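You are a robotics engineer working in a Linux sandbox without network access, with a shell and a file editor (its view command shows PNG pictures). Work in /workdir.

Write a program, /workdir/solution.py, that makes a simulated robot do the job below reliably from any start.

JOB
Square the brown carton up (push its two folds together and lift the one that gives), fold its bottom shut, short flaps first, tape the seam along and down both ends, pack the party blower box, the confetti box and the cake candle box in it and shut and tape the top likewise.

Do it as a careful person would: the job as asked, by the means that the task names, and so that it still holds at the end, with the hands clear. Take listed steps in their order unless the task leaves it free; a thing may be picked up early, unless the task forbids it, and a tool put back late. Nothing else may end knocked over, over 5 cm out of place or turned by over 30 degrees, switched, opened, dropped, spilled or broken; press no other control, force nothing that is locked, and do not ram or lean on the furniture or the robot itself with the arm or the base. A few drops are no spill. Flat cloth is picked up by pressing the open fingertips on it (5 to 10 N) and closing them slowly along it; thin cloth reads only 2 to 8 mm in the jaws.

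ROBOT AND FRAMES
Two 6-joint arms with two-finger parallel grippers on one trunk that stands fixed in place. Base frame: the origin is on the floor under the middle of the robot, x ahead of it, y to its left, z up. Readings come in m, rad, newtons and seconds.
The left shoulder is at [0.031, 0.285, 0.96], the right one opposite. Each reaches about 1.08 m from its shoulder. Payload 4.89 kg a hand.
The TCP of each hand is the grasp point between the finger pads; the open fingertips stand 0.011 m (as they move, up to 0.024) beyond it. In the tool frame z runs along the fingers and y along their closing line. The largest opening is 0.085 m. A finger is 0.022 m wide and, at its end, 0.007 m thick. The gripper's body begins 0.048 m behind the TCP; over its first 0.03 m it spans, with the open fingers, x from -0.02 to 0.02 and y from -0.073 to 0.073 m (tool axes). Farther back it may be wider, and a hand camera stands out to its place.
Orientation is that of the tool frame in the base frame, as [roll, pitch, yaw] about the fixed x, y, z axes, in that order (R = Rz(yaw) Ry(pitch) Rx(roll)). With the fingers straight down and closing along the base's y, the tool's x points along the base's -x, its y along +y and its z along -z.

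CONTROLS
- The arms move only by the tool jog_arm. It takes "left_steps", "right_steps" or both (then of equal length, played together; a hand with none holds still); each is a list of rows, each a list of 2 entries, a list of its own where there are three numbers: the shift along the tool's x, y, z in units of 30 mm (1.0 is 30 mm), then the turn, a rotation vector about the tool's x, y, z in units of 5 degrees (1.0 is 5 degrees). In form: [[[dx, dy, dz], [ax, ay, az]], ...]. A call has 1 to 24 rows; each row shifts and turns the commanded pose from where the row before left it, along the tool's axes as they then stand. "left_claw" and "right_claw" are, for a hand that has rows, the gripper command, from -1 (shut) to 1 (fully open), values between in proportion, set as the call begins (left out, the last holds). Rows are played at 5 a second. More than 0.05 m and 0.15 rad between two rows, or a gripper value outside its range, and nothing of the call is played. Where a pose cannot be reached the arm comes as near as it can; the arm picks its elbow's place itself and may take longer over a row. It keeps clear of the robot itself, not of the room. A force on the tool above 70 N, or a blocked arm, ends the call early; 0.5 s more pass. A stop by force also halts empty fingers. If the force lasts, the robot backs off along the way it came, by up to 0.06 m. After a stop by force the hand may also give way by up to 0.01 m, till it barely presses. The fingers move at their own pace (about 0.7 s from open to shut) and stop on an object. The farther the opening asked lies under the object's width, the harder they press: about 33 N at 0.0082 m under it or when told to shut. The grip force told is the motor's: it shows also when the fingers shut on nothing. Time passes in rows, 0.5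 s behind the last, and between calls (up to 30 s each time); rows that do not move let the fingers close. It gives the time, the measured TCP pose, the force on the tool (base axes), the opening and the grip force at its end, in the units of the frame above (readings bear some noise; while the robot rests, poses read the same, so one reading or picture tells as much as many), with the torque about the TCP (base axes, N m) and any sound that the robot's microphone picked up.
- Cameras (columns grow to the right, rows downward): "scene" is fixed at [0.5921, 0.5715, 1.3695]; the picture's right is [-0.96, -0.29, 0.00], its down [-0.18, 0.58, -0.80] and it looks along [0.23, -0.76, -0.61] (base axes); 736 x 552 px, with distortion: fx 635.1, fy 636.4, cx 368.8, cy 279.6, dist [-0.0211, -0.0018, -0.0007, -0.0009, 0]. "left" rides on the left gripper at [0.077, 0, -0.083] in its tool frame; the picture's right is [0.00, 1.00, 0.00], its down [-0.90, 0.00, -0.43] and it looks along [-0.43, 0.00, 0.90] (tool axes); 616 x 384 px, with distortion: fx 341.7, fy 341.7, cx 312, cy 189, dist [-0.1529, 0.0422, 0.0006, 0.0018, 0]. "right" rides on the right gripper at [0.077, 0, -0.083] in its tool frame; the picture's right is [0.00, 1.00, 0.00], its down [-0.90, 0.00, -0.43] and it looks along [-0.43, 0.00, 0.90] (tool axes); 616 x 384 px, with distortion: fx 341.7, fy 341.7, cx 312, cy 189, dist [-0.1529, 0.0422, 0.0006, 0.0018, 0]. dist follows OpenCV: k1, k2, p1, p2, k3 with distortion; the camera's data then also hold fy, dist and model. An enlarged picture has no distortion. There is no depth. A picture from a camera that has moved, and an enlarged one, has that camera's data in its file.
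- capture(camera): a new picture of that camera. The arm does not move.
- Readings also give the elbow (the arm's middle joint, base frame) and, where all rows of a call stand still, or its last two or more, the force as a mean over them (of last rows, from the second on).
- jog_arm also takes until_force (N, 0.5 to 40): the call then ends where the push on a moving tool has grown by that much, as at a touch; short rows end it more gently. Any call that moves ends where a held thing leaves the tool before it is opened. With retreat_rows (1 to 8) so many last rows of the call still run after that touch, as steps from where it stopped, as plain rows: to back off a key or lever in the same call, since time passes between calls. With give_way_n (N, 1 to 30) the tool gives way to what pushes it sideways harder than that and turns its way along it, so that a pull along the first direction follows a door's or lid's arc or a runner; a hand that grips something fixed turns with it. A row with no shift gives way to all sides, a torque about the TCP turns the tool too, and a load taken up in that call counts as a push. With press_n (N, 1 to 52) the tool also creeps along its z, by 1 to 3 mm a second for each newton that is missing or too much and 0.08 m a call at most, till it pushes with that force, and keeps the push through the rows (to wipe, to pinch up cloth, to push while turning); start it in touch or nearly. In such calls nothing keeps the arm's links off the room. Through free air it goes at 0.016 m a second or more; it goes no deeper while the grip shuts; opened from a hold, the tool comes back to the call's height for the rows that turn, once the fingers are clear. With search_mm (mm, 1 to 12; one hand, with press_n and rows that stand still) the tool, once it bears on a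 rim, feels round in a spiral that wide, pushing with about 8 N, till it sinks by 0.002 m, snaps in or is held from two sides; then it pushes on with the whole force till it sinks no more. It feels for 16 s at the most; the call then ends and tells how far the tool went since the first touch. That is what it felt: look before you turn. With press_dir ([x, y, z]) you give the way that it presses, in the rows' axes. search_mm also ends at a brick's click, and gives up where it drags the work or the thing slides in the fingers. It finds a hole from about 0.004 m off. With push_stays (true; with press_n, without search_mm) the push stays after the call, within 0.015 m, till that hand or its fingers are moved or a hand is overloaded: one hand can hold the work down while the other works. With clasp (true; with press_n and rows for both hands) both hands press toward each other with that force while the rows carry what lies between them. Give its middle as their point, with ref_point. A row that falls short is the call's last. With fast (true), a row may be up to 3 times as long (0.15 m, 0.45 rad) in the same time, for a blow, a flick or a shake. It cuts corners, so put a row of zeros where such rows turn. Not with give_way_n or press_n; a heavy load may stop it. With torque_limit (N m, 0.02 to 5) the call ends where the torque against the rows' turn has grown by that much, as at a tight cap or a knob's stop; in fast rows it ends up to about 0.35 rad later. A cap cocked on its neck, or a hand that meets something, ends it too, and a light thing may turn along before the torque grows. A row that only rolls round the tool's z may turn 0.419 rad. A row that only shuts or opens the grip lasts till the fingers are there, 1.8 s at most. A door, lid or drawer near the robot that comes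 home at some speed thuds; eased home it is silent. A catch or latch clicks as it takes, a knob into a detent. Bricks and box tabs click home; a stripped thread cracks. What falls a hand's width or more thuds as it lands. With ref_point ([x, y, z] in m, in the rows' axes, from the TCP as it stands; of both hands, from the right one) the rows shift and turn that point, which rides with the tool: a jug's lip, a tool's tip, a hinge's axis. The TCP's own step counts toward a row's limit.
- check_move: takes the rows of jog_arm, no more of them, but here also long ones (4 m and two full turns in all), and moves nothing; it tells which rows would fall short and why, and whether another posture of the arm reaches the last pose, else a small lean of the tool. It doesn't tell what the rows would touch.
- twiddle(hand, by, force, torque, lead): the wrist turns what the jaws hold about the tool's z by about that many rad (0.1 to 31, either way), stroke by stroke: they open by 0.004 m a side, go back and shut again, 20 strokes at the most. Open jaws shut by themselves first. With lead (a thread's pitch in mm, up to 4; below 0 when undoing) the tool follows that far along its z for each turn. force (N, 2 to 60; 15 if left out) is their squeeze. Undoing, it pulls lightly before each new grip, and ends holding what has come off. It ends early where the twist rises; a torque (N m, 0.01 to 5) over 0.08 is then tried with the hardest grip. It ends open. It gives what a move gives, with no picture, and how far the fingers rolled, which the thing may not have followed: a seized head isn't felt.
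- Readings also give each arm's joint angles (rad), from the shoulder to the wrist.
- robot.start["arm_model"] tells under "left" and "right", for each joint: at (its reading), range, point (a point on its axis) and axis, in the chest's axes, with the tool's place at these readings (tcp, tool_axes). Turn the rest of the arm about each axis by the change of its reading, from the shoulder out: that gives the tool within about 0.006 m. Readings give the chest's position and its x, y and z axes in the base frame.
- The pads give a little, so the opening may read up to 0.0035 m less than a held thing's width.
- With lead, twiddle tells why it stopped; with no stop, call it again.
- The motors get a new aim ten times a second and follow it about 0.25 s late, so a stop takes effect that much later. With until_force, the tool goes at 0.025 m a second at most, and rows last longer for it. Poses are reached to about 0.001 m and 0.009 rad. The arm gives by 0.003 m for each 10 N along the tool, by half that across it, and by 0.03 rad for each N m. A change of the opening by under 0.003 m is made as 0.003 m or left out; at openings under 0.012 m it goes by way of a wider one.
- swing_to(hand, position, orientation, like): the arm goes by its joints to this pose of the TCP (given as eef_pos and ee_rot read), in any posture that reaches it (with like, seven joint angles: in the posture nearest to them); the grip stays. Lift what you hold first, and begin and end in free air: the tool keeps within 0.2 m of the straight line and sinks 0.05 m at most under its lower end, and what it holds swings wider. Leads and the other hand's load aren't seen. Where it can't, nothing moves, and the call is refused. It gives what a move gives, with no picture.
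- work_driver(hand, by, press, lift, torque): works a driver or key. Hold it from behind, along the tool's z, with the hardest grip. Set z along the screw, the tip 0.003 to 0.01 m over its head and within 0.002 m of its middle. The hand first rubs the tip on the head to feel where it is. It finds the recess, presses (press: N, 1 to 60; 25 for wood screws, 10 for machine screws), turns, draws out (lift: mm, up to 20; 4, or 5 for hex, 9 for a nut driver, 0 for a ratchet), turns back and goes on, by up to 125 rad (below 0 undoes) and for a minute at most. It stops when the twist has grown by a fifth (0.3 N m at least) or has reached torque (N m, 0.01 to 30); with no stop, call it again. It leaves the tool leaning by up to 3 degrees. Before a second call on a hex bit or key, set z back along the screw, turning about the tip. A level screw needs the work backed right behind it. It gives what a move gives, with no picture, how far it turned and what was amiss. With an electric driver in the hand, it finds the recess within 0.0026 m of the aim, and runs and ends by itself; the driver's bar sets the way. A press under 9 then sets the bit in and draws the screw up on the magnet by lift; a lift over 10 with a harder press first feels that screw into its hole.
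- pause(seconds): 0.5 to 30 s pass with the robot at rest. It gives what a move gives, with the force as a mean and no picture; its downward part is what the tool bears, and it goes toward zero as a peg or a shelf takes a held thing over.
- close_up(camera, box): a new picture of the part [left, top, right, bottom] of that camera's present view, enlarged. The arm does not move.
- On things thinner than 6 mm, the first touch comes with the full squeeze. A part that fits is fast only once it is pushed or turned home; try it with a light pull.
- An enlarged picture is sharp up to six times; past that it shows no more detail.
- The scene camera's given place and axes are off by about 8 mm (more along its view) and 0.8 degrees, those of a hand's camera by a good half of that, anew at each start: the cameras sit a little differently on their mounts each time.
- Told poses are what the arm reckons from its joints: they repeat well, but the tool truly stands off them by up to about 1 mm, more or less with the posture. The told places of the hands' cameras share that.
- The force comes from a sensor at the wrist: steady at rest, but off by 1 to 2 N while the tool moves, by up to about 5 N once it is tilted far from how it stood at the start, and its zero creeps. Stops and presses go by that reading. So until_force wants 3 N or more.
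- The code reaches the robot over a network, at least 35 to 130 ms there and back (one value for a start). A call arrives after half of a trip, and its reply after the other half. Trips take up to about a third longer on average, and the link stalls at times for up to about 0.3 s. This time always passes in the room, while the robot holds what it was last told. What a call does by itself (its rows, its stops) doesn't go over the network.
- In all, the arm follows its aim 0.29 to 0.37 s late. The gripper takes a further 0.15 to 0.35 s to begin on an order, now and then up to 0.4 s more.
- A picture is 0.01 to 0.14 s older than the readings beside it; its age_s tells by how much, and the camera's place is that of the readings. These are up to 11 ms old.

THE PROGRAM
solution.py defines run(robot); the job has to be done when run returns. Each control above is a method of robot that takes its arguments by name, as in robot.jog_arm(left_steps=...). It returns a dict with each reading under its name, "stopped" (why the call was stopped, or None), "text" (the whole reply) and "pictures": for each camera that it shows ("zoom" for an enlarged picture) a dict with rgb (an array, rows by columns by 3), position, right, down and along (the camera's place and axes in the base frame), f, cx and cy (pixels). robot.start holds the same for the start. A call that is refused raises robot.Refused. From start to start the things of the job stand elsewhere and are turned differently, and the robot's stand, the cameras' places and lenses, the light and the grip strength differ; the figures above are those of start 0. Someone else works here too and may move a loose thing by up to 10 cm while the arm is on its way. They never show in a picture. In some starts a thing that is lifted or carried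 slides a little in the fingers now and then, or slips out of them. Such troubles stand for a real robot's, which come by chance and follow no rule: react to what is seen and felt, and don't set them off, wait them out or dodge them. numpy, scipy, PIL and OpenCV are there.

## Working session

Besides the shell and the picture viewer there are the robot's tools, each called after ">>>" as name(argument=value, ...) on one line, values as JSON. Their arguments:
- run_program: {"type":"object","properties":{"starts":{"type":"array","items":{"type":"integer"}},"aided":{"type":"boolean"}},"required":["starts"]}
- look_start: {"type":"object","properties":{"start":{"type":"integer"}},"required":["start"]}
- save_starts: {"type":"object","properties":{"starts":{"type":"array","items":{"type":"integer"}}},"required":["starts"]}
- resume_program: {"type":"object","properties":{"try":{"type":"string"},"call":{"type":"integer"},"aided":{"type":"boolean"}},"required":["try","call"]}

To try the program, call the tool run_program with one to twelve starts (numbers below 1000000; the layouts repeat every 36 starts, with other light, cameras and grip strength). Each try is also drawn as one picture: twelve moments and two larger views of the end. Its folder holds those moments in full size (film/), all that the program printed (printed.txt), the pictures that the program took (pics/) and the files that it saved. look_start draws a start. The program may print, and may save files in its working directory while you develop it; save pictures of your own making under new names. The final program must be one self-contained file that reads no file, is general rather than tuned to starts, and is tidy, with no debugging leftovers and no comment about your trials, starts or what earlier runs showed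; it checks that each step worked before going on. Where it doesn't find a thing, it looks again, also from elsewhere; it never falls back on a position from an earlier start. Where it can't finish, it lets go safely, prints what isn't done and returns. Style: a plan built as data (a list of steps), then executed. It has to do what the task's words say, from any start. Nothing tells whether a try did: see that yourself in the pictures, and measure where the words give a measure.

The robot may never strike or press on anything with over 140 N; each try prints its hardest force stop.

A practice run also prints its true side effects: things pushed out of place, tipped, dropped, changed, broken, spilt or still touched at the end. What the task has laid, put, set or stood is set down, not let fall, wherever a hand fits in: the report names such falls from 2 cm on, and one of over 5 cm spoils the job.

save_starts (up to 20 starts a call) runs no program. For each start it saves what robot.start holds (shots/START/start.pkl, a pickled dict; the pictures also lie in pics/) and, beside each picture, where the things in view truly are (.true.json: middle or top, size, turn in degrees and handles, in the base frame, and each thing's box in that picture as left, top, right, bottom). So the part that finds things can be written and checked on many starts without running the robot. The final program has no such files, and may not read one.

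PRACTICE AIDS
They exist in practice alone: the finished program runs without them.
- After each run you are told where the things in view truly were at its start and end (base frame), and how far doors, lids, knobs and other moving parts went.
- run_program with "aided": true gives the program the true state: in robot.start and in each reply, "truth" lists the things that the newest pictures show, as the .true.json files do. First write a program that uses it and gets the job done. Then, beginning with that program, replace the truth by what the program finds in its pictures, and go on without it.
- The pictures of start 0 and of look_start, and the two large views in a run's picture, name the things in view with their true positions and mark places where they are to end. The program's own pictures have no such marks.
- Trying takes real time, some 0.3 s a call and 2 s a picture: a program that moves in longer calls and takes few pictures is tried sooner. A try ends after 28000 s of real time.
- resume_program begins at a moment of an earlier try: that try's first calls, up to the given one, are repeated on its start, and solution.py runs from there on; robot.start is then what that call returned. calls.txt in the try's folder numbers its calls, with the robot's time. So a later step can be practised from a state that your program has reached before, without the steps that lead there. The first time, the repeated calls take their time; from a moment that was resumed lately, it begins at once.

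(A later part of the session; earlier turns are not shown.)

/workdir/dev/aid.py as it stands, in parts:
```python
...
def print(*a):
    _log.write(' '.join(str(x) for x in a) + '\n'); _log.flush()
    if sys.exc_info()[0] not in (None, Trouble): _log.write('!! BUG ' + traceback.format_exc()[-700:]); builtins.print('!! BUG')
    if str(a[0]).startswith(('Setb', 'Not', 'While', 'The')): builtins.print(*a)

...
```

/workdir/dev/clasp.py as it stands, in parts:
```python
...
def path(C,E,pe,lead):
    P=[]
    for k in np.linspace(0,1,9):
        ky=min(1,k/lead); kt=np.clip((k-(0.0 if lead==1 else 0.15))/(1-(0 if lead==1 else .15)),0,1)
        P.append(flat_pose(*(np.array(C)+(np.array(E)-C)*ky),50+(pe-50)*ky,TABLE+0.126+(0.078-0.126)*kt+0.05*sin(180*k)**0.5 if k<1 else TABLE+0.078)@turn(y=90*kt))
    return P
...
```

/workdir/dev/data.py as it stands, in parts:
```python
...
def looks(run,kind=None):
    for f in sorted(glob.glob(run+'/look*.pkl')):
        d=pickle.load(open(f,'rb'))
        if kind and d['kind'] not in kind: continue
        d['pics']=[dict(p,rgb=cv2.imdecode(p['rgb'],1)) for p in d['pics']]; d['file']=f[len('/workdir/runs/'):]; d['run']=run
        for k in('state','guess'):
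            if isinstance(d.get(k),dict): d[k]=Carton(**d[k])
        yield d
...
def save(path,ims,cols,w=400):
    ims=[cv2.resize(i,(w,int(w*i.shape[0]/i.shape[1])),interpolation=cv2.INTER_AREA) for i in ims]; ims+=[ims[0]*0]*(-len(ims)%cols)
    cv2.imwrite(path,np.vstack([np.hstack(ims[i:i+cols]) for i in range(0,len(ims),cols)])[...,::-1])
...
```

```bash
cd /workdir; sed -n 340,673p src/f_steps.py
```

```text
def ready_gun(job):
    """Sees to it that the gun lies ready to be taken."""
    for _ in range(3):
        job.see_gun()
        if working_grip(job) is not None:
            return
        fetch_gun(job)
    raise Trouble("the tape gun does not come to lie ready")


def put_gun_back(job):
    world = job.world
    for _ in range(3):
        if "gun" in world.held:
            job.put_down()
        ready_gun(job)
        far, angle = apart(world.gun @ shift(*GUN_MIDDLE), world.gun_home @ shift(*GUN_MIDDLE))
        if far < 0.02 and angle < 10:
            world.gun_home = None
            return
        take_gun(job)
    raise Trouble("the tape gun does not come to lie in its place")


def tape_seam(job):
    """Holds the long flaps shut with the left hand and tapes up one end, along the seam and down the other end."""
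    if job.world.gun_home is not None:
        ready_gun(job)
    arms, carton = job.arms, job.world.carton
    frame, top, end = carton.frame, carton.rim + CARD / 2, LONG / 2 + CARD / 2
    along, grip = frame[:3, 1], GUN_GRIP

    def astride(height, opening):
        return frame @ aim((0, 0.07, top + 0.007 + height), (0, -sin(40), -cos(40)), (0, 1, 0), fingertip(opening))

    def beside(height):
        return frame @ aim((0.06, -0.03, top + 0.006 + height), (-0.55, -0.7, -1), (1, 0, 0), fingertip(0))

    def gun(y, z, lean):
        axes = np.column_stack([(0, 0, -1), (0, -1, 0), (-1, 0, 0)])
        return frame @ pose_of((0, y, top + z), axes) @ turn(z=lean) @ grip

    def roller():
        """Where the roller is aimed, along the seam and over the top."""
        return apply(inverse(frame), (arms.aimed["right"] @ inverse(grip))[:3, 3])[1:] - (0, top)

    arms.travel("left", astride(0.11, 0.075), grip=0.075)
    free = {"left": arms.force("left")}
    arms.follow(step=0.012, left=astride(0.03, 0.075))
    arms.follow(step=0.005, grips={"left": 0.05}, left=astride(0.002, 0.05))
    arms.push(22, 0.03, zero=free, left=-UP)
    job.see_carton(replace(carton, flaps=(90.0,) * 4), keep_left=True)
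    if apart(frame, job.world.carton.frame)[0] > 0.015:
        raise Trouble("the carton has moved from under the hand")
    frame = job.world.carton.frame
    job.world.other_states = [replace(job.world.carton, flaps=carton.flaps)]
    job.see_gun()
    take_gun(job)

    arms.travel("right", gun(-end - 0.07, 0.07, 0))
    grip = job.grip_on_gun(7)
    arms.follow(step=0.02, right=[gun(-end - 0.045, -0.02, 0), gun(-end - ROLLER - 0.012, -TAPE_DOWN + 0.006, 0)], rest=1)
    arms.push(8, 0.045, give=0.002, right=along)
    arms.follow(step=0.006, right=gun(roller()[0], -0.009, 0))
    arms.follow(step=0.008, right=[gun(-end - ROLLER - 0.004, -0.009, 0), gun(-end - ROLLER, 0.018, 0)], rest=1)
    grip = job.grip_on_gun(14)
    arms.follow(step=0.008, right=gun(-end + 0.007, 0.018, 0), rest=1)
    arms.push(12, 0.03, right=-UP)
    pressed = roller()[1]
    arms.follow(step=0.008, right=gun(0.02, pressed, 0))

    arms.follow(left=[shift(*0.03 * along + 0.04 * UP) @ arms.aimed["left"], shift(*0.05 * frame[:3, 0]) @ beside(0.06)], grips={"left": 0})
    arms.follow(step=0.015, left=beside(0.006), rest=1)
    arms.push(22, 0.03, left=-UP)

    arms.follow(step=0.008, right=[gun(end - 0.007, pressed, 0), gun(end - 0.007, 0.018, 0)], rest=1)
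    grip = job.grip_on_gun(14)
    leaning = [gun(end - 0.007 + 0.025 * share, 0.018, 65 * share) for share in np.linspace(0, 1, 9)]
    arms.follow(step=0.01, right=leaning + [gun(end + ROLLER + 0.008, -0.011, 65)], rest=1)
    arms.push(8, 0.04, give=0.0007, right=-along)
    wall = roller()[0]
    arms.follow(step=0.006, right=gun(wall, -TAPE_DOWN, 65))
    arms.follow(swing=4, right=gun(wall, -TAPE_DOWN, 30), rest=1)
    arms.follow(step=0.015, right=[gun(end + 0.035, -TAPE_DOWN, 55), gun(end + 0.06, 0.06, 45)])
    arms.nudge(left=0.08 * UP + 0.04 * frame[:3, 0])
    arms.retire("left")


def check_tape(job):
    """Looks that the flaps stay shut and that the tape runs along the seam and down both ends."""
    views = job.see_carton(job.world.carton, *job.world.other_states)
    carton = job.world.carton
    if min(carton.flaps) < 80:
        raise Trouble("the flaps do not stay shut")
    for ends in ((("right", -125, 35), ("left", 90, 35)), (("left", 120, 45), ("right", -100, 45))):
        for hand, azimuth, elevation in ends:
            job.arms.retire(other_than(hand))
            end = apply(carton.frame, (0, np.sign(azimuth) * LONG / 2, carton.rim - 0.03))
            views += job.look(hand, end, carton.heading + azimuth, elevation, 0.29)
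        gaps = tape_gaps(views, carton)
        if not gaps:
            return
    raise Trouble("no tape shows on " + ", ".join(gaps))


# ---------------------------------------------------------------- turning over and packing

# Grips on a box as the hand's lean and its place along the box. Those for packing centre the hand and its camera over it.
PACKING_GRIP = ((0, -0.02), (11, 0.0), (21, 0.014))
ANY_GRIP = PACKING_GRIP + ((-12, -0.004), (-24, -0.008))


def tip_over(job):
    """Clasps the carton by its short walls and lays it down with the open end toward the robot."""
    arms, carton = job.arms, job.world.carton
    if carton.lying:
        return
    opening, along = 0.05, carton.frame[:3, 1]
    lying = carton.at(flat_pose(max(carton.x, 0.74), carton.y, TIP_HEADING), corner=180 - carton.corner, flaps=(0.0,) * 4, lying=True, sealed=True)

    def fingers(way, lean, pitch, back, tip):
        wall = shift(y=way * (LONG / 2 + CARD / 2)) @ turn(z=carton.corner - 89)
        pointing = (cos(lean) * sin(pitch), -way * sin(lean), -cos(lean) * cos(pitch))
        return wall @ aim((0, way * (0.011 * cos(lean) + back), 0), pointing, (0, way, 0), tip)

    def clasp(share, back=0.0, height=0.0):
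        """The left hand's two fingertips turn the carton; the right hand's shut ones are its pivot."""
        level = blend(carton.frame, lying.frame, share) @ shift(z=carton.middle + (lying.middle - carton.middle) * share + height)
        return {"left": level @ turn(y=90 * share) @ fingers(1, TIP_LEAN, TIP_PITCH, back, fingertip(opening) - 0.004),
                "right": level @ turn(y=30 * share) @ fingers(-1, 22, 30, back, fingertip(0) - 0.004)}
    for hand, width in zip(HANDS, (opening, 0)):
        arms.travel(hand, clasp(0, 0.03, 0.07)[hand], grip=width)
    arms.approach(**sides([clasp(0, 0.03), clasp(0, 0.008)]))
    arms.push(9, 0.03, left=-along, right=along)
    squeeze = np.mean([(arms.aimed[hand] - clasp(0)[hand])[:3, 3] @ along * way for hand, way in zip(HANDS, (1, -1))])
    job.world.held.add("carton")
    job.world.other_states = [lying]
    way = [clasp(share, squeeze, 0.025 + 0.04 * sin(180 * share)) for share in np.linspace(0, 1, 13)]
    arms.follow(step=0.012, swing=4, **sides(way))
    arms.follow(step=0.006, rest=1, **clasp(1, squeeze))
    arms.follow(step=0.01, **clasp(1, 0.02))
    arms.follow(**clasp(1, 0.035, 0.09))
    job.world.held.discard("carton")
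    job.see_carton(lying, carton)
    if not job.world.carton.lying:
        raise Trouble("the carton has not tipped over")


def box_grips(name, pose, styles=ANY_GRIP):
    """The ways to take a box across its width."""
    box, _, width, height = as_it_lies(name, pose)
    return [box @ aim((end * ahead, 0, height / 2 - 0.016), (end * sin(lean), 0, -cos(lean)), (end, 0, 0), fingertip(width))
            for (lean, ahead), end in product(styles, (1, -1))]


def room_for_hand(grip, blocks, opening=0.08):
    """The least gap between these blocks and a hand that comes down to this grip."""
    hand = gripper_balls(opening)
    points = np.vstack([apply(shift(z=height) @ grip, hand[:, :3]) for height in (0, 0.05, 0.1)])
    return min((distance_to(block, points) - np.tile(hand[:, 3], 3)).min() for block in blocks)


def reach_to_spare(hand, grip):
    """A margin, much like a gap, that is above 0 where the arm gets down to this grip without being stretched out."""
    way = [shift(z=0.1) @ grip, grip]
    return 0.1 * (min(joints_for(hand, pose)[2] for pose in way) - 0.3) if reaches(hand, way) else 0.0


def best_grip(world, hand, name, box, styles=ANY_GRIP):
    """The grip on a box lying there with the most room and reach to spare, and that margin."""
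    around = world.carton.plates() + world.boxes_besides(name)
    best = (None, 0.0)
    for rank, grip in enumerate(box_grips(name, box, styles)):
        margin = min(reach_to_spare(hand, grip), 0.012 - 0.0003 * rank)
        if margin > best[1]:
            best = max(best, (grip, min(margin, room_for_hand(grip, around) - 0.003)), key=lambda found: found[1])
    return best


def pick_box(job, hand, name, grip):
    """Takes the box with about that grip and lifts it. Returns its pose in the tool frame."""
    arms, world = job.arms, job.world
    height = 0.1 + 0.12 * world.in_carton(world.boxes[name])
    arms.travel(hand, shift(z=height) @ grip, grip=0.08)
    job.see_box(hand, name)
    box = world.boxes[name]
    grip = min(box_grips(name, box), key=lambda other: apart(grip, other)[1])
    _, length, width, _ = as_it_lies(name, box)
    arms.follow(step=0.02, **{hand: shift(z=height - 0.05) @ grip})
    arms.approach(6, **{hand: grip})
    arms.take(hand, width - 0.004, width - 0.0033, width + 0.004, "the " + name)
    world.held.add(name)
    in_hand = inverse(grip) @ box
    arms.load[hand] = balls(apply(in_hand, (0.025 - length / 2, 0, 0.005)), apply(in_hand, (length / 2 - 0.025, 0, 0.005)), 0.027, 3)
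    job.put_down = lambda: set_box_down(job, hand, name, in_hand, box, height)
    arms.follow(step=0.02, **{hand: shift(z=height) @ grip})
    return in_hand


def set_box_down(job, hand, name, in_hand, place, height, most_slide=np.inf):
    arms = job.arms
    arms.travel(hand, shift(z=height) @ place @ inverse(in_hand))
    slide = box_slide(job.view(hand), name, arms.pose(hand), in_hand)
    if abs(slide) > most_slide:
        raise Trouble(f"the {name} sits askew in the fingers")
    grip = place @ shift(-slide * (abs(slide) > 0.004)) @ inverse(in_hand)
    job.world.boxes[name] = place
    arms.follow(**{hand: shift(z=height) @ grip})
    arms.approach(8, **{hand: shift(z=0.02) @ grip})
    arms.follow(step=0.003, until=4, **{hand: shift(z=-0.005) @ grip})
    arms.release(hand, arms.opening(hand) + 0.017)
    job.world.held.discard(name)
    arms.follow(step=0.02, **{hand: shift(z=height) @ grip})


def relay_place(world, hand, name, in_hand, roll):
    """A free place on the table or the board where this hand can set the box, rolled by that much, and the right hand can take it."""
    half, board, others = np.array(BOXES[name]) / 2, Block(world.board, np.array(BOARD) / 2), world.boxes_besides(name)
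    around = others + world.carton.plates()
    rolled = shift(z=half[1] * sin(roll) + half[2] * (cos(roll) - 1)) @ turn(x=roll)

    def margins(box, on_board):
        """What that place has to spare, the quickest to reckon first."""
        yield 0.2 * world.inside_table(footprint(box))
        for other in others + [board] * (not on_board):
            yield gap_between(box, other) - 0.01
        grip = box.pose @ rolled @ inverse(in_hand)
        yield reach_to_spare(hand, grip)
        yield room_for_hand(grip, around) - 0.003
        yield best_grip(world, "right", name, box.pose, PACKING_GRIP)[1]
    most, best = 0.0, None
    for spacing, angle in ((0.025, 30), (0.012, 15)):
        for x, y, heading in product(np.arange(world.edge + 0.25, world.edge, -spacing), np.arange(-0.125, 0.25, spacing), range(0, 360, angle)):
            box = Block(flat_pose(x, y, heading, TABLE + half[2]), half)
            on_board = np.all(np.abs(apply(inverse(world.board), corners_of(box)))[:, :2] < board.half[:2])
            box = Block(shift(z=BOARD[2] * on_board) @ box.pose, half)
            if all(margin > most for margin in margins(box, on_board)):
                most, best = min(margins(box, on_board)), box.pose @ rolled
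        if best is not None:
            return best
    raise Trouble(f"there is no place to set the {name} down")


def rake_way(world, name):
    """A hand, its pose with the fingertips on the box, and the pull that brings the box best toward where it can be taken."""
    box, others, plates = world.boxes[name], world.boxes_besides(name), world.carton.plates()
    top, inside, floor = box[:3, 3] + UP * as_it_lies(name, box)[3] / 2, world.in_carton(box), world.floor_under(box)
    goal = world.carton.frame[:2, 3] if inside else (world.edge + 0.13, 0.1)
    fences = others + plates[::3] + [Block(world.board, np.array(BOARD) / 2)] * int(floor == 0)

    def gap(pull):
        block = box_block(name, shift(*pull) @ box)
        return min([0.005, world.inside_table(footprint(block))] + [gap_between(block, fence) for fence in fences])

    def worth(pull):
        end = shift(*pull) @ box
        return max(best_grip(world, hand, name, end)[1] for hand in HANDS) - 0.02 * np.linalg.norm(end[:2, 3] - goal) - 0.02 * np.linalg.norm(pull)
    pulls = [far * np.array([cos(way), sin(way), 0]) for way, far in product(range(0, 360, 20), (0.02, 0.04, 0.065, 0.09))]
    pulls = [pull for pull in pulls if all(gap(share * pull) >= gap(0 * pull) - 0.001 for share in (0.3, 0.6, 1))
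             and (inside or world.floor_under(shift(*pull + 0.012 * unit(pull)) @ box) == floor)]
    for pull, lean, way, hand in product(sorted(pulls, key=worth, reverse=True), (20, 0, 40), range(0, 360, 30), HANDS):
        away = np.array([cos(way), sin(way), 0])
        touch = aim(top, away * sin(lean) - UP * cos(lean), -away, fingertip(0) + 0.004)
        if all(reach_to_spare(hand, pose) > 0.01 and room_for_hand(pose, others + plates, 0.0) > 0.003 for pose in (touch, shift(*pull) @ touch)):
            return hand, touch, pull
    raise Trouble(f"no hand gets at the {name}")


def rake(job, name):
    """Draws a box along with a fingertip on its top."""
    arms, height = job.arms, 0.1 + 0.12 * job.world.in_carton(job.world.boxes[name])
    hand, touch, pull = rake_way(job.world, name)
    arms.retire(other_than(hand))
    arms.travel(hand, shift(z=height) @ touch, grip=0)
    arms.follow(**{hand: shift(z=height - 0.05) @ touch})
    arms.approach(6, **{hand: shift(z=0.012) @ touch})
    arms.push(4, 0.03, **{hand: -UP})
    arms.nudge(step=0.008, **{hand: pull})
    arms.nudge(**{hand: height * UP})
    job.survey()


def lies_packed(world, name):
    """Whether the box lies flat on the stack in the middle of the carton, where the short flaps swing clear of it."""
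    box = inverse(world.carton.frame) @ world.boxes[name]
    return box[2, 2] > 0.7 and abs(box[0, 3]) < 0.022 and abs(box[1, 3]) + abs(box[1, 0]) * BOXES[name][0] / 2 < 0.012


def pack(job, name):
    """Sets a box on the stack in the carton. Where the right hand cannot take it as it lies, it is first laid ready for it."""
    arms, world = job.arms, job.world
    for _ in range(8):
        if lies_packed(world, name):
            world.packed.append(name)
            del world.boxes[name]
            job.see_carton(world.carton)
            return
        grips = [(hand, styles, best_grip(world, hand, name, world.boxes[name], styles)[0])
                 for hand, styles in (("right", PACKING_GRIP), ("left", ANY_GRIP), ("right", ANY_GRIP))]
        hand, styles, grip = next((way for way in grips if way[2] is not None), grips[0])
        if grip is None:
            rake(job, name)
            continue
        arms.retire(other_than(hand))
        in_hand = pick_box(job, hand, name, grip)
        if world.boxes[name][2, 2] < 0.7:
            set_box_down(job, hand, name, in_hand, relay_place(world, hand, name, in_hand, 45), 0.1)
            job.survey()
        elif styles == ANY_GRIP:
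            set_box_down(job, hand, name, in_hand, relay_place(world, hand, name, in_hand, 0), 0.1)
        else:
            place = world.carton.frame @ shift(z=world.stack + BOXES[name][2] / 2) @ turn(z=180 * (in_hand[0, 0] > 0))
            set_box_down(job, hand, name, in_hand, place, 0.205 - world.stack, most_slide=0.012)
            job.see_box(hand, name)
    raise Trouble(f"the {name} does not come to lie in the carton")


def let_go(job):
    """Sets down what the hands still hold and takes them away."""
    arms, world = job.arms, job.world
    arms.forget_aims()
    if "carton" in world.held and arms.holding:
        arms.follow(step=0.003, until=4, right=shift(z=-0.04) @ arms.aimed["right"])
        arms.release("right", 0.05)
    if not arms.holding:
        world.held.clear()
    for hand in HANDS:
        arms.back_off(hand)
    for hand in list(arms.holding):
        arms.retire(other_than(hand))
        job.put_down()
    arms.retire(*HANDS)
```

```bash
cd /workdir; cat dev/aid.py dev/x_verbose.py dev/x_drop.py dev/data.py dev/resume.py dev/build.py dev/brief.sh dev/ed.py
```

```text
# ================================================================ dev only: logging against the truth
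import builtins, pickle, time, sys, traceback
np.set_printoptions(precision=1, suppress=True, linewidth=200)
_log = open('log.txt', 'w')
def print(*a):
    _log.write(' '.join(str(x) for x in a) + '\n'); _log.flush()
    if sys.exc_info()[0] not in (None, Trouble): _log.write('!! BUG ' + traceback.format_exc()[-700:]); builtins.print('!! BUG')
    if str(a[0]).startswith(('Setb', 'Not', 'While', 'The')): builtins.print(*a)

def true_carton(T, guess):
    """Carton state from the truth's walls and hinges."""
    end = 'top' if guess.sealed else 'bottom'
    names = ('back', 'left', 'front', 'right') if guess.sealed else ('front', 'left', 'back', 'right')
    corner = guess.corner
    for w in ('left', 'right', 'back'):
        t = T.get('brown carton %s wall' % w)
        if t:
            corner = 180 - t['now'] if (w == 'back') != guess.sealed else t['now']; break
    flaps = tuple(T.get('brown carton %s %s flap' % (n, end), {}).get('now', g) for n, g in zip(names, guess.flaps))
    c = replace(guess, corner=corner, flaps=flaps)
    mids = [(-c.half_depth, c.skew), (0, LONG / 2), (c.half_depth, -c.skew), (0, -LONG / 2)]
    A, B = [], []
    for k, n in enumerate(names):
        t = T.get('brown carton' if n == 'front' else 'brown carton %s wall' % n)
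        if t: A.append((*mids[k], 0)); B.append(t['centre'])
        for e in ('top', 'bottom'):
            t = T.get('brown carton %s %s flap' % (n, e))
            if t: A.append((*mids[k], (0.051 - 0.004 * (k % 2)) * (1 if e == end else -1))); B.append(t['pivot'])
    if len(A) < 3: return None
    r = least_squares(lambda p: (apply(replace(c, x=p[0], y=p[1], heading=p[2]).body, A) - B).ravel(), [c.x, c.y, c.heading])
    e = r.fun.reshape(-1, 3)
    if np.abs(e).max() > 0.005: print('  !! truth residual max', np.abs(e).max(0), 'mean', e.mean(0), 'tilt', T.get('brown carton', {}).get('tilt'))
    return replace(c, x=r.x[0], y=r.x[1], heading=r.x[2])

def show(c): return '(%.4f %.4f) h%.1f c%.0f f%s' % (c.x, c.y, c.heading, c.corner, ' '.join('%.0f' % f for f in c.flaps))
def true_gun(t): return flat_pose(*t['centre'][:2], t['yaw'], TABLE + GUN_HEIGHT) @ shift(0.1415, -0.05)
def true_pose(t): return flat_pose(*t['centre'][:2], t['yaw'], t['centre'][2])

RESUME = None
class Counted:
    def __init__(s, robot):
        s.robot = robot; s.Refused = robot.Refused; s.start = robot.start; s.calls = 0; s.pics = []; s.T = {}
        if RESUME: s.calls = RESUME['calls']; s.start = dict(s.pause(seconds=0.5), pictures={})
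    def __getattr__(s, name):
        def call(**k):
            s.calls += 1
            r = getattr(s.robot, name)(**k)
            if name == 'jog_arm' and (r['stopped'] and 'as much as' not in r['stopped'] and '(left hand): the held' not in r['stopped'] or 'short' in r['text']): print('   !! call', s.calls, r['stopped'], '|', *[l for l in r['text'].split('\n') if 'short' in l][:1])
            if name == 'check_move' and 'short' in r['text']: print('   check', s.calls, r['text'][:100])
            if name == 'capture':
                s.T.update({t['name']: t for t in r.get('truth', [])}); p = r['pictures'][k['camera']]
                s.pics.append(dict(p, camera=k['camera'], rgb=cv2.imencode('.png', p['rgb'])[1]))
            return r
        return call
def perr(a, t, per=180):
    if t is None: return 'no truth'
    d = inverse(true_gun(t) if 'gun' in t['name'] else true_pose(t)) @ a
    return np.r_[1000 * d[:3, 3], wrap(heading_of(d), per)], 'tilt %s up %.1f' % (t['tilt'], a[2, 2]) if t['tilt'] or a[2, 2] < 0.9 else ''
def plain(v): return vars(v) if isinstance(v, Carton) else [plain(x) for x in v] if isinstance(v, list) else v
def logged(kind):
    def deco(f):
        def g(s, *a, **k):
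            R = s.robot; R.pics = []; R.T = {}; before = {n: plain(copy(v)) for n, v in vars(s.world).items()}; mounts = {h: tuple(m) for h, m in s.mounts.items()}
            try: return f(s, *a, **k)
            finally:
                s.n += 1
                pickle.dump(dict(kind=kind, step=s.step, args=[plain(x) for x in a], pics=R.pics, truth=dict(R.T), before=before, mounts=mounts, gauge=s.gauge, after={n: plain(v) for n, v in vars(s.world).items()}, arms={k: v for k, v in s.arms.reading.items() if k.startswith(HANDS)}), open('look%02d.pkl' % s.n, 'wb'))
        return g
    return deco
class Job(Job):
    def __init__(s, robot):
        super().__init__(Counted(robot)); s.n = 0; s.step = ''
        if RESUME:
            import base64
            d = pickle.loads(base64.b64decode(RESUME['state'])); w = d['world']; w['carton'] = Carton(**w['carton']); w['other_states'] = [Carton(**c) for c in w.get('other_states', [])]
            vars(s.world).update(w); s.n = d['job']['n']; s.mounts = {h: Mount(*m) for h, m in d['job'].get('mounts', s.mounts).items()}
            s.world.packed = d['job'].get('packed', s.world.packed); del PLAN[:[p.name for p in PLAN].index(RESUME['step'])]; s.skip = RESUME.get('skip', True)
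    def note(s, text):
        s.step = text
        pickle.dump(dict(calls=s.robot.calls, step=text, world={n: plain(v) for n, v in vars(s.world).items()}, job=dict(n=s.n, mounts={h: tuple(m) for h, m in s.mounts.items()})), open('state%03d.pkl' % s.robot.calls, 'wb'))
        print('#', text, 't=%.0f call %d' % (s.arms.reading['time'], s.robot.calls))
    def note_carton(s, views, states, starts=()):
        global _shares; _shares = []
        ok = super().note_carton(views, states, starts); c = s.world.carton; t = c and true_carton(s.robot.T, c)
        print('  carton', c and show(c), 'L' * bool(c and c.lying), 'shares', ' '.join('%.2f' % x for x in _shares), 'moved', c and np.round(1000 * apply(inverse(states[0].frame), c.frame[:3, 3])[:2]), *(['err', np.r_[1000 * apply(inverse(t.frame), c.frame[:3, 3])[:2], c.heading - t.heading, c.corner - t.corner, np.subtract(c.flaps, t.flaps)].round()] if t else []))
        return ok
    @logged('survey')
    def survey(s):
        if getattr(s, 'skip', False): s.skip = False; return
        super().survey(); w = s.world; T = s.robot.T
        print('  survey edge %.3f' % w.edge, 'gun', *perr(w.gun, T.get('red tape gun'), 360), *[x for n, b in w.boxes.items() for x in (n[:5], *perr(b, T.get(n)))])
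    @logged('carton')
    def see_carton(s, *a, **k): return super().see_carton(*a, **k)
    @logged('gun')
    def see_gun(s): super().see_gun(); print('  gun', *perr(s.world.gun, s.robot.T.get('red tape gun'), 360), 'match %.2f' % _fit.match)
    @logged('box')
    def see_box(s, hand, name):
        super().see_box(hand, name); b = inverse(s.world.carton.frame) @ s.world.boxes[name]
        print('  box', hand, name, *perr(s.world.boxes[name], s.robot.T.get(name)), 'match %.2f' % _fit.match, *(['in carton', np.r_[1000 * b[:2, 3], wrap(heading_of(b), 180)]] if s.world.in_carton(s.world.boxes[name]) else []))
    @logged('gauge')
    def gauge_gun(s): super().gauge_gun(); print('  gauge front %.1f' % (1000 * (s.gauge[-1] - HANDLE_FRONT)))
    @logged('held')
    def grip_on_gun(s, m): return super().grip_on_gun(m)
def spy(name, after):
    f = globals()[name]
    def g(*a, **k): r = f(*a, **k); after(r, *a); return r
    globals()[name] = g
_shares = []
spy('find_carton', lambda r, *a: _shares.append(r[2]))
spy('find_resting', lambda r, v, name, *a: (globals().update(_fit=r), r.match < 0.3 and print('   low match', name, '%.2f' % r.match)))
spy('box_slide', lambda r, *a: print('   slide %.1f' % (1000 * r)))
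spy('tape_gaps', lambda r, *a: r and print('   gaps', r))
spy('slid_gun', lambda r, *a: print('   gun slid', 1000 * (GUN_GRIP @ r[0])[:3, 3], '%.1f deg miss %.2f' % (turn_between(np.eye(4), GUN_GRIP @ r[0])[1], 1000 * r[1])))
_take = Arms.take
def _t(s, hand, *a):
    _take(s, hand, *a); print('   take', a[-1], s.opening(hand), s.reading[hand + '_gripper_force'], s.force(hand))
Arms.take = _t

_play = Arms.play
WATCH = False
def _p(s, paths, options):
    try: return _play(s, paths, options)
    finally:
        r = s.reading; who = [f.name + ':%d' % f.lineno for f in traceback.extract_stack() if f.name not in ('_p', 'follow', 'g')][-2:]
        extra = ''
        if WATCH and 'right' in s.holding and 'gun' in s.holding['right'][0] and JOB[0].gauge is not None and 'right' in paths:
            v = JOB[0].view('right'); ih, miss = _slid(v, s.pose('right'), inverse(GUN_GRIP), JOB[0].gauge); d = inverse(GUN_HOLD) @ GUN_GRIP @ ih @ GUN_HOLD
            extra = 'gun %s %.1f m%.1f' % (1000 * d[[0, 2], 3], turn_between(np.eye(4), d)[1], 1000 * miss)
        F = JOB[0].world.carton.frame[:3, :3] if JOB[0].world.carton else np.eye(3)
        print('    ~', s.robot.calls, who[-1], *[x for h in paths for x in (h[0], s.force(h) @ F, np.round(np.array(r[h + '_torque']) @ s.pose(h)[:3, :3] * 10, 0), '%.4f' % s.opening(h))], (r['stopped'] or '')[:36], extra)
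Arms.play = _p
_slid = slid_gun.__closure__[1].cell_contents if callable(slid_gun.__closure__[1].cell_contents) and slid_gun.__closure__[1].cell_contents.__name__ == 'slid_gun' else slid_gun.__closure__[0].cell_contents
JOB = []
_init = Job.__init__
def _i(s, robot): _init(s, robot); JOB.append(s)
Job.__init__ = _i
def only(n):
    """stop after n steps of the plan from the resumed one"""
    k = [p.name for p in PLAN].index(RESUME_STEP); del PLAN[k + n:]

# dev only: lets things go in mid-carry, to practise the recoveries
import random
_travel, _done, _rng = Arms.travel, set(), []
DROP_STEPS = None
def _tr(s, hand, goal, grip=None):
    what, step = s.holding.get(hand, ('',))[0], JOB[0].step
    if not _rng:
        _rng.append(random.Random(int(1e6 * abs(s.robot.start['left_eef_pos'][0] + s.robot.start['right_eef_pos'][1])) + SEED)); r = _rng[0]
        _rng.append(DROP_STEPS or ['pack the ' + n for n in r.sample(list(BOXES), 2)] + [r.choice(['tape the top', 'put the tape gun back after the top'])])
    r, steps = _rng
    if what and 'flap' not in what and step in steps and step not in _done and hand == 'right':
        _done.add(step); poses = [arm_at(hand, a)[0] for a in s.way_to(hand, goal)]
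        share = r.uniform(0.1, 0.9) if 'gun' in what else min(1.0, r.uniform(0.2, 1.3))
        s.follow(step=0.045, swing=8.3, **{hand: poses[:1 + int(share * (len(poses) - 1))]}); w = s.opening(hand)
        for to in (w + 0.012, w - 0.005):
            s.reading = s.robot.jog_arm(**{hand + '_steps': [[[0, 0, 0], [0, 0, 0]]] * 4, hand + '_claw': to / 0.0425 - 1})
        s.forget_aims(); s.note_empty(hand)
        raise Trouble('INJECTED drop of %s at %.2f, %s' % (what, share, np.round(1000 * s.pose(hand)[:3, 3])))
    return _travel(s, hand, goal, grip)
Arms.travel = _tr
SEED = 0
"""loading of saved looks"""
import sys,glob,pickle,os,json,time
sys.path.insert(0,'/workdir/dev')
from build import source
exec(compile(source(),'solution','exec'))
A=open('/workdir/dev/aid.py').read(); exec(A[A.index('def true_carton'):A.index('RESUME = None')])
np.set_printoptions(precision=3,suppress=True,linewidth=200)
def looks(run,kind=None):
    for f in sorted(glob.glob(run+'/look*.pkl')):
        d=pickle.load(open(f,'rb'))
        if kind and d['kind'] not in kind: continue
        d['pics']=[dict(p,rgb=cv2.imdecode(p['rgb'],1)) for p in d['pics']]; d['file']=f[len('/workdir/runs/'):]; d['run']=run
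        for k in('state','guess'):
            if isinstance(d.get(k),dict): d[k]=Carton(**d[k])
        yield d
RUNS=sorted(glob.glob('/workdir/runs/050_*')+['/workdir/runs/049_start15','/workdir/runs/049_start9','/workdir/runs/044_start4','/workdir/runs/044_start34','/workdir/runs/044_start29','/workdir/runs/044_start7'])
def save(path,ims,cols,w=400):
    ims=[cv2.resize(i,(w,int(w*i.shape[0]/i.shape[1])),interpolation=cv2.INTER_AREA) for i in ims]; ims+=[ims[0]*0]*(-len(ims)%cols)
    cv2.imwrite(path,np.vstack([np.hstack(ims[i:i+cols]) for i in range(0,len(ims),cols)])[...,::-1])
SW={}
def views_of(d,hand=None): return [View(p,SW.setdefault((d['run'],p['camera']),[])).remounted(d['mounts'][p['camera']][0]) for p in d['pics'] if hand in(None,p['camera'])]
def drawn(v,solids,base=None,c=(0,255,255)):
    im=np.uint8(np.clip(v.rgb if base is None else base,0,255)).copy()
    for s in solids: cv2.polylines(im,[cv2.convexHull(np.int32(np.clip(v.pixels(s),-3000,3000)*8))],True,c,1,cv2.LINE_AA,3)
    return im
def look_n(run,n):
    d=pickle.load(open('/workdir/runs/%s/look%02d.pkl'%(run,n),'rb')); d['pics']=[dict(p,rgb=cv2.imdecode(p['rgb'],1)) for p in d['pics']]; d['run']=run; return d
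"""resume.py RUN START CALL [extra]: builds a solution.py that goes on from that checkpoint"""
import sys,glob,pickle,base64
sys.path.insert(0,'/workdir/dev')
from build import source
d='/workdir/runs/%03d_start%s'%(int(sys.argv[1]),sys.argv[2]); raw=open(d+'/state%03d.pkl'%int(sys.argv[3]),'rb').read(); st=pickle.loads(raw)
t=source(True,sys.argv[4:])+'\nRESUME=%r\n'%dict(calls=st['calls'],step=st['step'],state=base64.b64encode(raw).decode())
compile(t,'s','exec'); open('/workdir/solution.py','w').write(t); print(d.split('/')[-1],st['calls'],st['step'])
"""build.py [aid] [extra.py ...]: joins src/ into solution.py"""
import sys,glob,json
sys.path.insert(0,'/workdir/dev')
def source(aid=False,extra=(),notes=False):
    parts=sorted(glob.glob('/workdir/src/[a-z]_*.py')); text=''.join(open(p).read() for p in parts)
    if aid:
        text+=open('/workdir/dev/aid.py').read()
    elif not notes: text=text.replace('            job.note(step.name)\n','')
    for e in extra: text+='\n'+open(e).read()
    return text
if __name__=='__main__':
    a=sys.argv[1:]; t=source('aid' in a,[x for x in a if x!='aid']); compile(t,'solution.py','exec'); open('/workdir/solution.py','w').write(t); print(t.count('\n'),'lines')
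# brief.sh RUN: setbacks and oddities of each try of a run
for d in /workdir/runs/$1_*; do echo "== ${d##*/} $(tail -1 $d/log.txt | cut -c1-60) $(grep '^#' $d/log.txt | tail -1 | grep -o 't=.*')"; grep -E "^(Setb|While|!! BUG|   gaps|   !! call|  !! truth)" $d/log.txt | cut -c1-170; done
def edit(p,*pairs):
    s=open(p).read()
    for a,b in pairs:
        assert s.count(a)==1,(p,a,s.count(a)); s=s.replace(a,b)
    open(p,'w').write(s)
def between(p,a,b,new):
    s=open(p).read(); i=s.index(a); j=s.index(b,i) if b else len(s); open(p,'w').write(s[:i]+new+s[j:])
```

```bash
cd /workdir; export OMP_NUM_THREADS=1; grep -n '^#\|^Setb\|gaps' runs/064_start1059/log.txt | sed -n 14,40p; awk '/^# tape the top/{n++} n==1' runs/064_start1059/log.txt | cut -c1-190 | head -90
```

```text
267:# pack the confetti box t=648 call 267
336:# pack the cake candle box t=802 call 337
373:# fold the top's short flaps t=882 call 372
385:# fold the top's long flaps t=917 call 384
396:# tape the top t=949 call 395
456:# put the tape gun back after the top t=1075 call 456
467:# check the top's tape t=1107 call 466
474:   gaps ['stretch 1 of the seam', 'stretch 2 of the seam', 'stretch 3 of the seam', 'stretch 4 of the seam', 'stretch 5 of the seam']
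478:   gaps ['stretch 1 of the seam', 'stretch 2 of the seam', 'stretch 3 of the seam', 'stretch 4 of the seam', 'stretch 5 of the seam']
479:Setback while trying to check the top's tape: no tape shows on stretch 1 of the seam, stretch 2 of the seam, stretch 3 of the seam, stretch 4 of the seam, stretch 5 of the seam.
506:Setback while trying to tape the top: the gun is not to be seen.
523:# tape the top t=1248 call 531
581:# put the tape gun back after the top t=1378 call 590
592:# check the top's tape t=1410 call 600
599:# take the hands away t=1430 call 609
# tape the top t=949 call 395
    ~ 397 travel:384 l [0.1 1.7 0.9] [-0. -0. -0.] 0.0756  
    ~ 398 tape_seam:1456 l [0.  1.3 5.1] [-1.  0. -0.] 0.0760  
    ~ 399 tape_seam:1457 l [ 0.5 -0.8 10.8] [-1. -1. -0.] 0.0500  
    ~ 400 push:325 l [-0.  -1.2 11.3] [-1. -1. -0.] 0.0500  
    ~ 401 push:325 l [ 0.  -0.6 14. ] [-0. -1. -1.] 0.0504  
    ~ 402 push:325 l [-0.2 -0.1 19.7] [-0. -1. -1.] 0.0508  
    ~ 403 travel:384 r [-0.4 -1.   1.2] [-0. -1. -0.] 0.0853  
    ~ 405 travel:384 r [ 0.1 -0.9  0.2] [-2.  1. -0.] 0.0853  
  carton (0.7767 -0.1989) h50.0 c91 f92 90 90 90  shares 0.88 moved [0. 0.] err [-0. -1. -0.  0.  2. -0.  0.  0.]
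    ~ 407 travel:384 r [ 0.3 -0.5  0.2] [-0.  1. -0.] 0.0853  
  gun n o   t r u t h match 0.89
    ~ 409 travel:384 r [ 0.9 -0.4 -0.2] [ 1. -1. -0.] 0.0604  
    ~ 410 travel:384 r [ 1.6 -0.7 -0.4] [-1. -1.  0.] 0.0604  
    ~ 411 grip_gun:1357 r [ 1.8 -0.3  0. ] [-2. -1. -0.] 0.0604  
    ~ 412 approach:289 r [ 1.7 -0.  -0.4] [-2. -1.  0.] 0.0604  
    ~ 413 grip:296 r [0.  1.1 2.3] [ 1. -4.  1.] 0.0228  
   take the tape gun 0.0228 35.5 [-0.8  0.7  2.3]
  gauge front -2.6
    ~ 415 take_gun:1383 r [ 1.2 -0.3 -4.8] [-2. -4. -0.] 0.0228  
    ~ 416 travel:384 r [ 1.4 -1.3 -3.6] [ 3.  0. -1.] 0.0228  
    ~ 417 travel:384 r [ 1.5 -1.8 -3.3] [-3.  2.  1.] 0.0228  
   gun slid [-0.4  0.  -0.3] -0.0 deg miss 0.10
    ~ 419 tape_seam:1469 r [ 1.5 -2.  -3.1] [-4.  3.  1.] 0.0228  
    ~ 420 push:325 r [ 1.4 -2.2 -3.1] [-4.  2.  0.] 0.0228  
    ~ 421 push:325 r [ 1.5 -3.  -3.6] [-3.  2. -1.] 0.0228  
    ~ 422 push:325 r [ 1.6 -6.1 -3.5] [ 2.  2. -5.] 0.0228  
    ~ 423 push:325 r [ 2.6 -9.2 -2.9] [  6.   1. -10.] 0.0228  
    ~ 424 tape_seam:1471 r [ 1.4 -8.6 -4.1] [ 6.  2. -8.] 0.0228  
    ~ 425 tape_seam:1472 r [ 1.7 -1.6 -3.4] [-3.  2.  1.] 0.0228  
   gun slid [-1.   0.  -2.4] 0.5 deg miss 0.15
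    ~ 427 tape_seam:1474 r [ 1.3 -1.9 -3.3] [-4.  2.  1.] 0.0228  
    ~ 428 push:325 r [ 1.6 -1.5 -3. ] [-3.  3.  1.] 0.0228  
    ~ 429 push:325 r [ 1.6 -1.4 -2.7] [-3.  3.  1.] 0.0228  
    ~ 430 push:325 r [ 1.8 -3.3  3.8] [-2.  3. -0.] 0.0228  
    ~ 431 push:325 r [ 1.6 -5.5  1.5] [ 1.  3. -4.] 0.0228  
    ~ 432 push:325 r [ 1.6 -6.7  2.8] [ 3.  3. -5.] 0.0228  
    ~ 433 push:325 r [ 1.3 -7.3  7.1] [ 2.  3. -5.] 0.0228  
    ~ 434 tape_seam:1477 r [ 2.2 -3.8 12.1] [-5.  4.  2.] 0.0220  
    ~ 435 tape_seam:1479 l [-0.5  1.3  0.7] [-1. -0. -0.] 0.0000 stopped in row 3 (left hand): the he 
    ~ 436 tape_seam:1479 l [-1.9  1.   0.4] [-1.  4. -0.] 0.0000  
    ~ 437 tape_seam:1480 l [-1.1  0.8  0.5] [-0.  2. -0.] 0.0000  
    ~ 438 push:325 l [-1.   1.   0.1] [-1.  2. -0.] 0.0000  
    ~ 439 push:325 l [-1.9  2.1  8.2] [-1.  3. -0.] 0.0000  
    ~ 440 push:325 l [-2.4  3.1 16. ] [-2.  3.  0.] 0.0000  
    ~ 441 push:325 l [-3.   4.1 19.2] [-2.  3.  0.] 0.0000  
    ~ 442 push:325 l [-3.4  4.8 22.2] [-3.  3.  0.] 0.0000  
    ~ 443 tape_seam:1483 r [ 1.7 -1.6 -3.4] [-3.  2.  1.] 0.0220  
   gun slid [-4.1  0.  25. ] -8.2 deg miss 0.20
    ~ 445 tape_seam:1486 r [ 2.7 -1.2 -4.1] [-3.  1.  2.] 0.0220  
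    ~ 446 tape_seam:1486 r [ 3.1 -0.6 -4.3] [-3.  2.  3.] 0.0220  
    ~ 447 push:325 r [ 3.3 -0.5 -4.7] [-2.  2.  3.] 0.0220  
    ~ 448 push:325 r [ 3.7  3.2 -4.5] [-4.  2.  6.] 0.0220  
    ~ 449 push:325 r [ 3.3  5.7 -4.2] [-5.  2.  8.] 0.0220  
    ~ 450 push:325 r [ 3.   7.  -3.6] [-7.  2.  8.] 0.0220  
    ~ 451 tape_seam:1489 r [ 2.9  6.3 -3.4] [-8.  0.  9.] 0.0224  
    ~ 452 tape_seam:1490 r [ 2.6 11.2  4. ] [-10.  -1.  10.] 0.0228  
    ~ 453 tape_seam:1491 r [ 2.7 -1.  -4.2] [-3.  1.  2.] 0.0224  
    ~ 454 nudge:293 l [-1.3  0.9 -0.3] [-1.  2. -0.] 0.0000  
    ~ 456 travel:384 l [ 0.3 -0.3 -0.3] [-0.  0. -0.] 0.0000  
# put the tape gun back after the top t=1075 call 456
    ~ 457 travel:384 r [ 2.2  0.  -4.7] [ 2. -3. -2.] 0.0220  
    ~ 458 travel:384 r [ 1.7 -0.4 -4.3] [-2. -4. -1.] 0.0220  
    ~ 459 put_down:1365 r [ 1.5  0.4 -4.6] [-2. -3. -1.] 0.0220  
    ~ 460 put_down:1365 r [ 1.3 -0.  -4.5] [-2. -4. -1.] 0.0220  
    ~ 461 put_down:1366 r [ 2.  -0.1 -1.5] [-2. -4.  0.] 0.0220 stopped in row 9 (right hand): the f 
    ~ 462 grip:296 r [ 1.7 -0.3 -0.3] [-2. -1.  0.] 0.0596  
    ~ 463 put_down:1371 r [ 1.4  0.  -0.7] [-1. -1.  0.] 0.0596  
    ~ 464 travel:384 r [ 0.2 -0.7  0.3] [ 1.  1. -0.] 0.0853  
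    ~ 465 travel:384 r [-0.4 -0.3  0.6] [-1.  0. -0.] 0.0853  
  gun [5.5 3.9 0.  1.2]  match 0.90
# check the top's tape t=1107 call 466
    ~ 467 travel:384 r [-0.3 -1.2  0.9] [-1. -1.  0.] 0.0853  
    ~ 469 travel:384 r [-0.4 -0.9  0.5] [-1. -0. -0.] 0.0853  
  carton (0.7791 -0.1957) h50.7 c91 f91 90 89 92  shares 0.81 0.81 moved [4. 0.] err [-1. -1. -0.  0.  0. -0. -1.  2.]
    ~ 471 travel:384 r [-0.2 -1.5  1.4] [-1. -0.  0.] 0.0853  
    ~ 473 travel:384 r [-0.4 -0.5  0.8] [-1.  0. -0.] 0.0853  
    ~ 474 travel:384 l [-0.7  1.6  0.9] [-1. -1. -0.] 0.0853  
   gaps ['stretch 1 of the seam', 'stretch 2 of the seam', 'stretch 3 of the seam', 'stretch 4 of the seam', 'stretch 5 of the seam']
    ~ 476 travel:384 l [1.1 1.  0.1] [ 2.  0. -0.] 0.0853  
    ~ 478 travel:384 l [ 0.2 -0.2 -0.5] [-0.  0. -0.] 0.0853  
    ~ 479 travel:384 r [-0.5 -0.7  0.6] [ 1. -1. -0.] 0.0853  
   gaps ['stretch 1 of the seam', 'stretch 2 of the seam', 'stretch 3 of the seam', 'stretch 4 of the seam', 'stretch 5 of the seam']
Setback while trying to check the top's tape: no tape shows on stretch 1 of the seam, stretch 2 of the seam, stretch 3 of the seam, stretch 4 of the seam, stretch 5 of the seam.
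    ~ 481 back_off:394 l [ 0.2 -0.5 -0.4] [-1.  1. -0.] 0.0853  
    ~ 482 back_off:394 r [-0.6 -0.8  0.8] [ 1. -1. -0.] 0.0853  
    ~ 483 travel:384 r [ 0.  -0.5  0.6] [-1.  1.  0.] 0.0853  
    ~ 484 travel:384 l [ 0.5  0.2 -0.8] [ 1.  0. -0.] 0.0853  
    ~ 486 travel:384 l [-0.6  0.1  0.2] [-1.  1. -0.] 0.0853  
    ~ 488 travel:384 l [ 1.   0.5 -0.4] [ 1.  2. -0.] 0.0853  
```

```bash
cd /workdir; export OMP_NUM_THREADS=1 OPENBLAS_NUM_THREADS=1; for r in 1059 1045 1047 1048 1050; do echo == $r; grep -A9 -E 'tape_seam:1474' runs/064_start$r/log.txt | cut -c1-90 | grep -E ' r \[' | awk '{$1="";print}' | tr -s ' ' | head -18; done | head -70; python3 - <<'E'
import sys; sys.path.insert(0,'dev')
from data import *
ims=[]
for d in looks('/workdir/runs/064_start1059'):
    if d['step'].startswith("check the top") : print(d['file'],d['kind'],len(d['pics'])); ims+=[p['rgb'] for p in d['pics']][:2]
save('v/a.png',ims[:6],2,616)
E
```

```text
== 1059
 140 tape_seam:1474 r [ 1.8 -2. -2.9] [-4. 3. 1.] 0.0224
 141 push:325 r [ 2. -1.7 -2.8] [-3. 3. 1.] 0.0224
 142 push:325 r [ 2.3 -2. -1.2] [-4. 3. 1.] 0.0224
 143 push:325 r [ 1.7 -2.4 7. ] [-5. 2. 2.] 0.0224
 144 push:325 r [ 2.1 -2.7 9.1] [-5. 2. 2.] 0.0224
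 145 tape_seam:1477 r [ 1.8 -3.2 9.3] [-4. 3. 1.] 0.0224
 427 tape_seam:1474 r [ 1.3 -1.9 -3.3] [-4. 2. 1.] 0.0228
 428 push:325 r [ 1.6 -1.5 -3. ] [-3. 3. 1.] 0.0228
 429 push:325 r [ 1.6 -1.4 -2.7] [-3. 3. 1.] 0.0228
 430 push:325 r [ 1.8 -3.3 3.8] [-2. 3. -0.] 0.0228
 431 push:325 r [ 1.6 -5.5 1.5] [ 1. 3. -4.] 0.0228
 432 push:325 r [ 1.6 -6.7 2.8] [ 3. 3. -5.] 0.0228
 433 push:325 r [ 1.3 -7.3 7.1] [ 2. 3. -5.] 0.0228
 434 tape_seam:1477 r [ 2.2 -3.8 12.1] [-5. 4. 2.] 0.0220
 564 tape_seam:1474 r [ 1.5 -2.4 -2.9] [-4. 3. 1.] 0.0228
 565 push:325 r [ 1.7 -2.1 -2.5] [-4. 3. 1.] 0.0228
 566 push:325 r [ 1.3 -2. -2.5] [-4. 3. 1.] 0.0228
 567 push:325 r [ 1.4 -1.9 2.4] [-4. 3. 2.] 0.0228
== 1045
 141 tape_seam:1474 r [ 0.2 0.5 -5.8] [ 1. -1. 1.] 0.0227
 142 push:325 r [ 0. 0.6 -4.9] [ 1. -1. 1.] 0.0227
 143 push:325 r [-0.2 0.1 1.7] [-0. -1. 1.] 0.0227
 144 push:325 r [-0.2 -0.3 5.9] [ 0. -1. 1.] 0.0227
 145 tape_seam:1477 r [ 0.1 -0.7 6.5] [ 0. -1. 1.] 0.0227
 421 tape_seam:1474 r [ 0.4 0.1 -5.4] [-0. -1. 1.] 0.0224
 422 push:325 r [ 0.7 0.3 -5.3] [ 0. -1. 1.] 0.0224
 423 push:325 r [ 0.3 0.4 -5.2] [ 0. -1. 1.] 0.0224
 424 push:325 r [ 0.1 -0.6 4.8] [-1. -1. 2.] 0.0224
 425 push:325 r [ 0.6 -0.8 6.7] [-0. -1. 2.] 0.0224
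 426 tape_seam:1477 r [ 0.3 -1.3 6.1] [-0. -3. 2.] 0.0224
== 1047
 143 tape_seam:1474 r [-1. -3.3 -2.9] [-5. 0. 1.] 0.0224
 144 push:325 r [-0.9 -2.9 -2.8] [-5. 0. 1.] 0.0224
 145 push:325 r [-0.5 -3.2 -3.5] [-5. 0. 1.] 0.0224
 146 push:325 r [-0.4 -3.7 4.3] [-6. 0. 2.] 0.0224
 147 push:325 r [-0.5 -4.1 8. ] [-6. 0. 2.] 0.0224
 148 tape_seam:1477 r [-0.7 -4.7 8.9] [-6. 2. 1.] 0.0224
 379 tape_seam:1474 r [-0.2 -2. -2.5] [-3. 1. 1.] 0.0224
 380 push:325 r [-0.3 -2.5 -2.6] [-4. 1. 1.] 0.0224
 381 push:325 r [ 0.3 -2.3 -2.1] [-4. 2. 1.] 0.0224
 382 push:325 r [ 0.8 -3.5 4.6] [-4. 2. 1.] 0.0224
 383 push:325 r [ 0.1 -4. 8.6] [-6. 1. 2.] 0.0224
 384 tape_seam:1477 r [-0. -4.5 9.5] [-5. -0. 2.] 0.0224
== 1048
 138 tape_seam:1474 r [ 1.8 1.4 -7.4] [ 1. -2. 1.] 0.0223
 139 push:325 r [ 1.5 2.2 -7.4] [ 2. -2. 0.] 0.0223
 140 push:325 r [1.4 0.8 0.8] [ 2. -2. 1.] 0.0223
 141 push:325 r [1.7 0.3 4.7] [ 1. -3. 1.] 0.0223
 142 tape_seam:1477 r [ 1.8 -0.3 5.1] [ 0. -2. 1.] 0.0223
 369 tape_seam:1474 r [ 2.1 2. -6.7] [ 2. -1. 0.] 0.0223
 370 push:325 r [ 2.2 2.7 -6.3] [ 3. -1. 1.] 0.0223
 371 push:325 r [2.3 1.7 1.1] [ 2. -1. 1.] 0.0223
 372 push:325 r [2.9 1.4 4.8] [ 2. -1. 1.] 0.0223
 373 tape_seam:1477 r [2.5 1.1 4.2] [ 2. -1. 1.] 0.0223
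== 1050
 142 tape_seam:1474 r [ 0.6 1.7 -3.3] [2. 2. 1.] 0.0224
 143 push:325 r [ 0.2 1.1 -1.3] [1. 1. 1.] 0.0224
 144 push:325 r [0.2 0.3 7.1] [0. 1. 2.] 0.0224
 145 tape_seam:1477 r [ 0.5 -0.2 6.6] [0. 1. 1.] 0.0224
 342 tape_seam:1474 r [ 0.5 1.2 -3.7] [1. 1. 1.] 0.0228
 343 push:325 r [ 0. 1.1 -4.3] [1. 0. 1.] 0.0228
 344 push:325 r [0.6 0.7 4.4] [2. 1. 1.] 0.0228
 345 push:325 r [0.6 0.4 6.6] [1. 1. 1.] 0.0228
 346 tape_seam:1477 r [-0.2 -0.1 8.5] [1. 0. 1.] 0.0228
064_start1059/look41.pkl carton 2
064_start1059/look42.pkl survey 12
064_start1059/look43.pkl survey 7
064_start1059/look51.pkl carton 2
```

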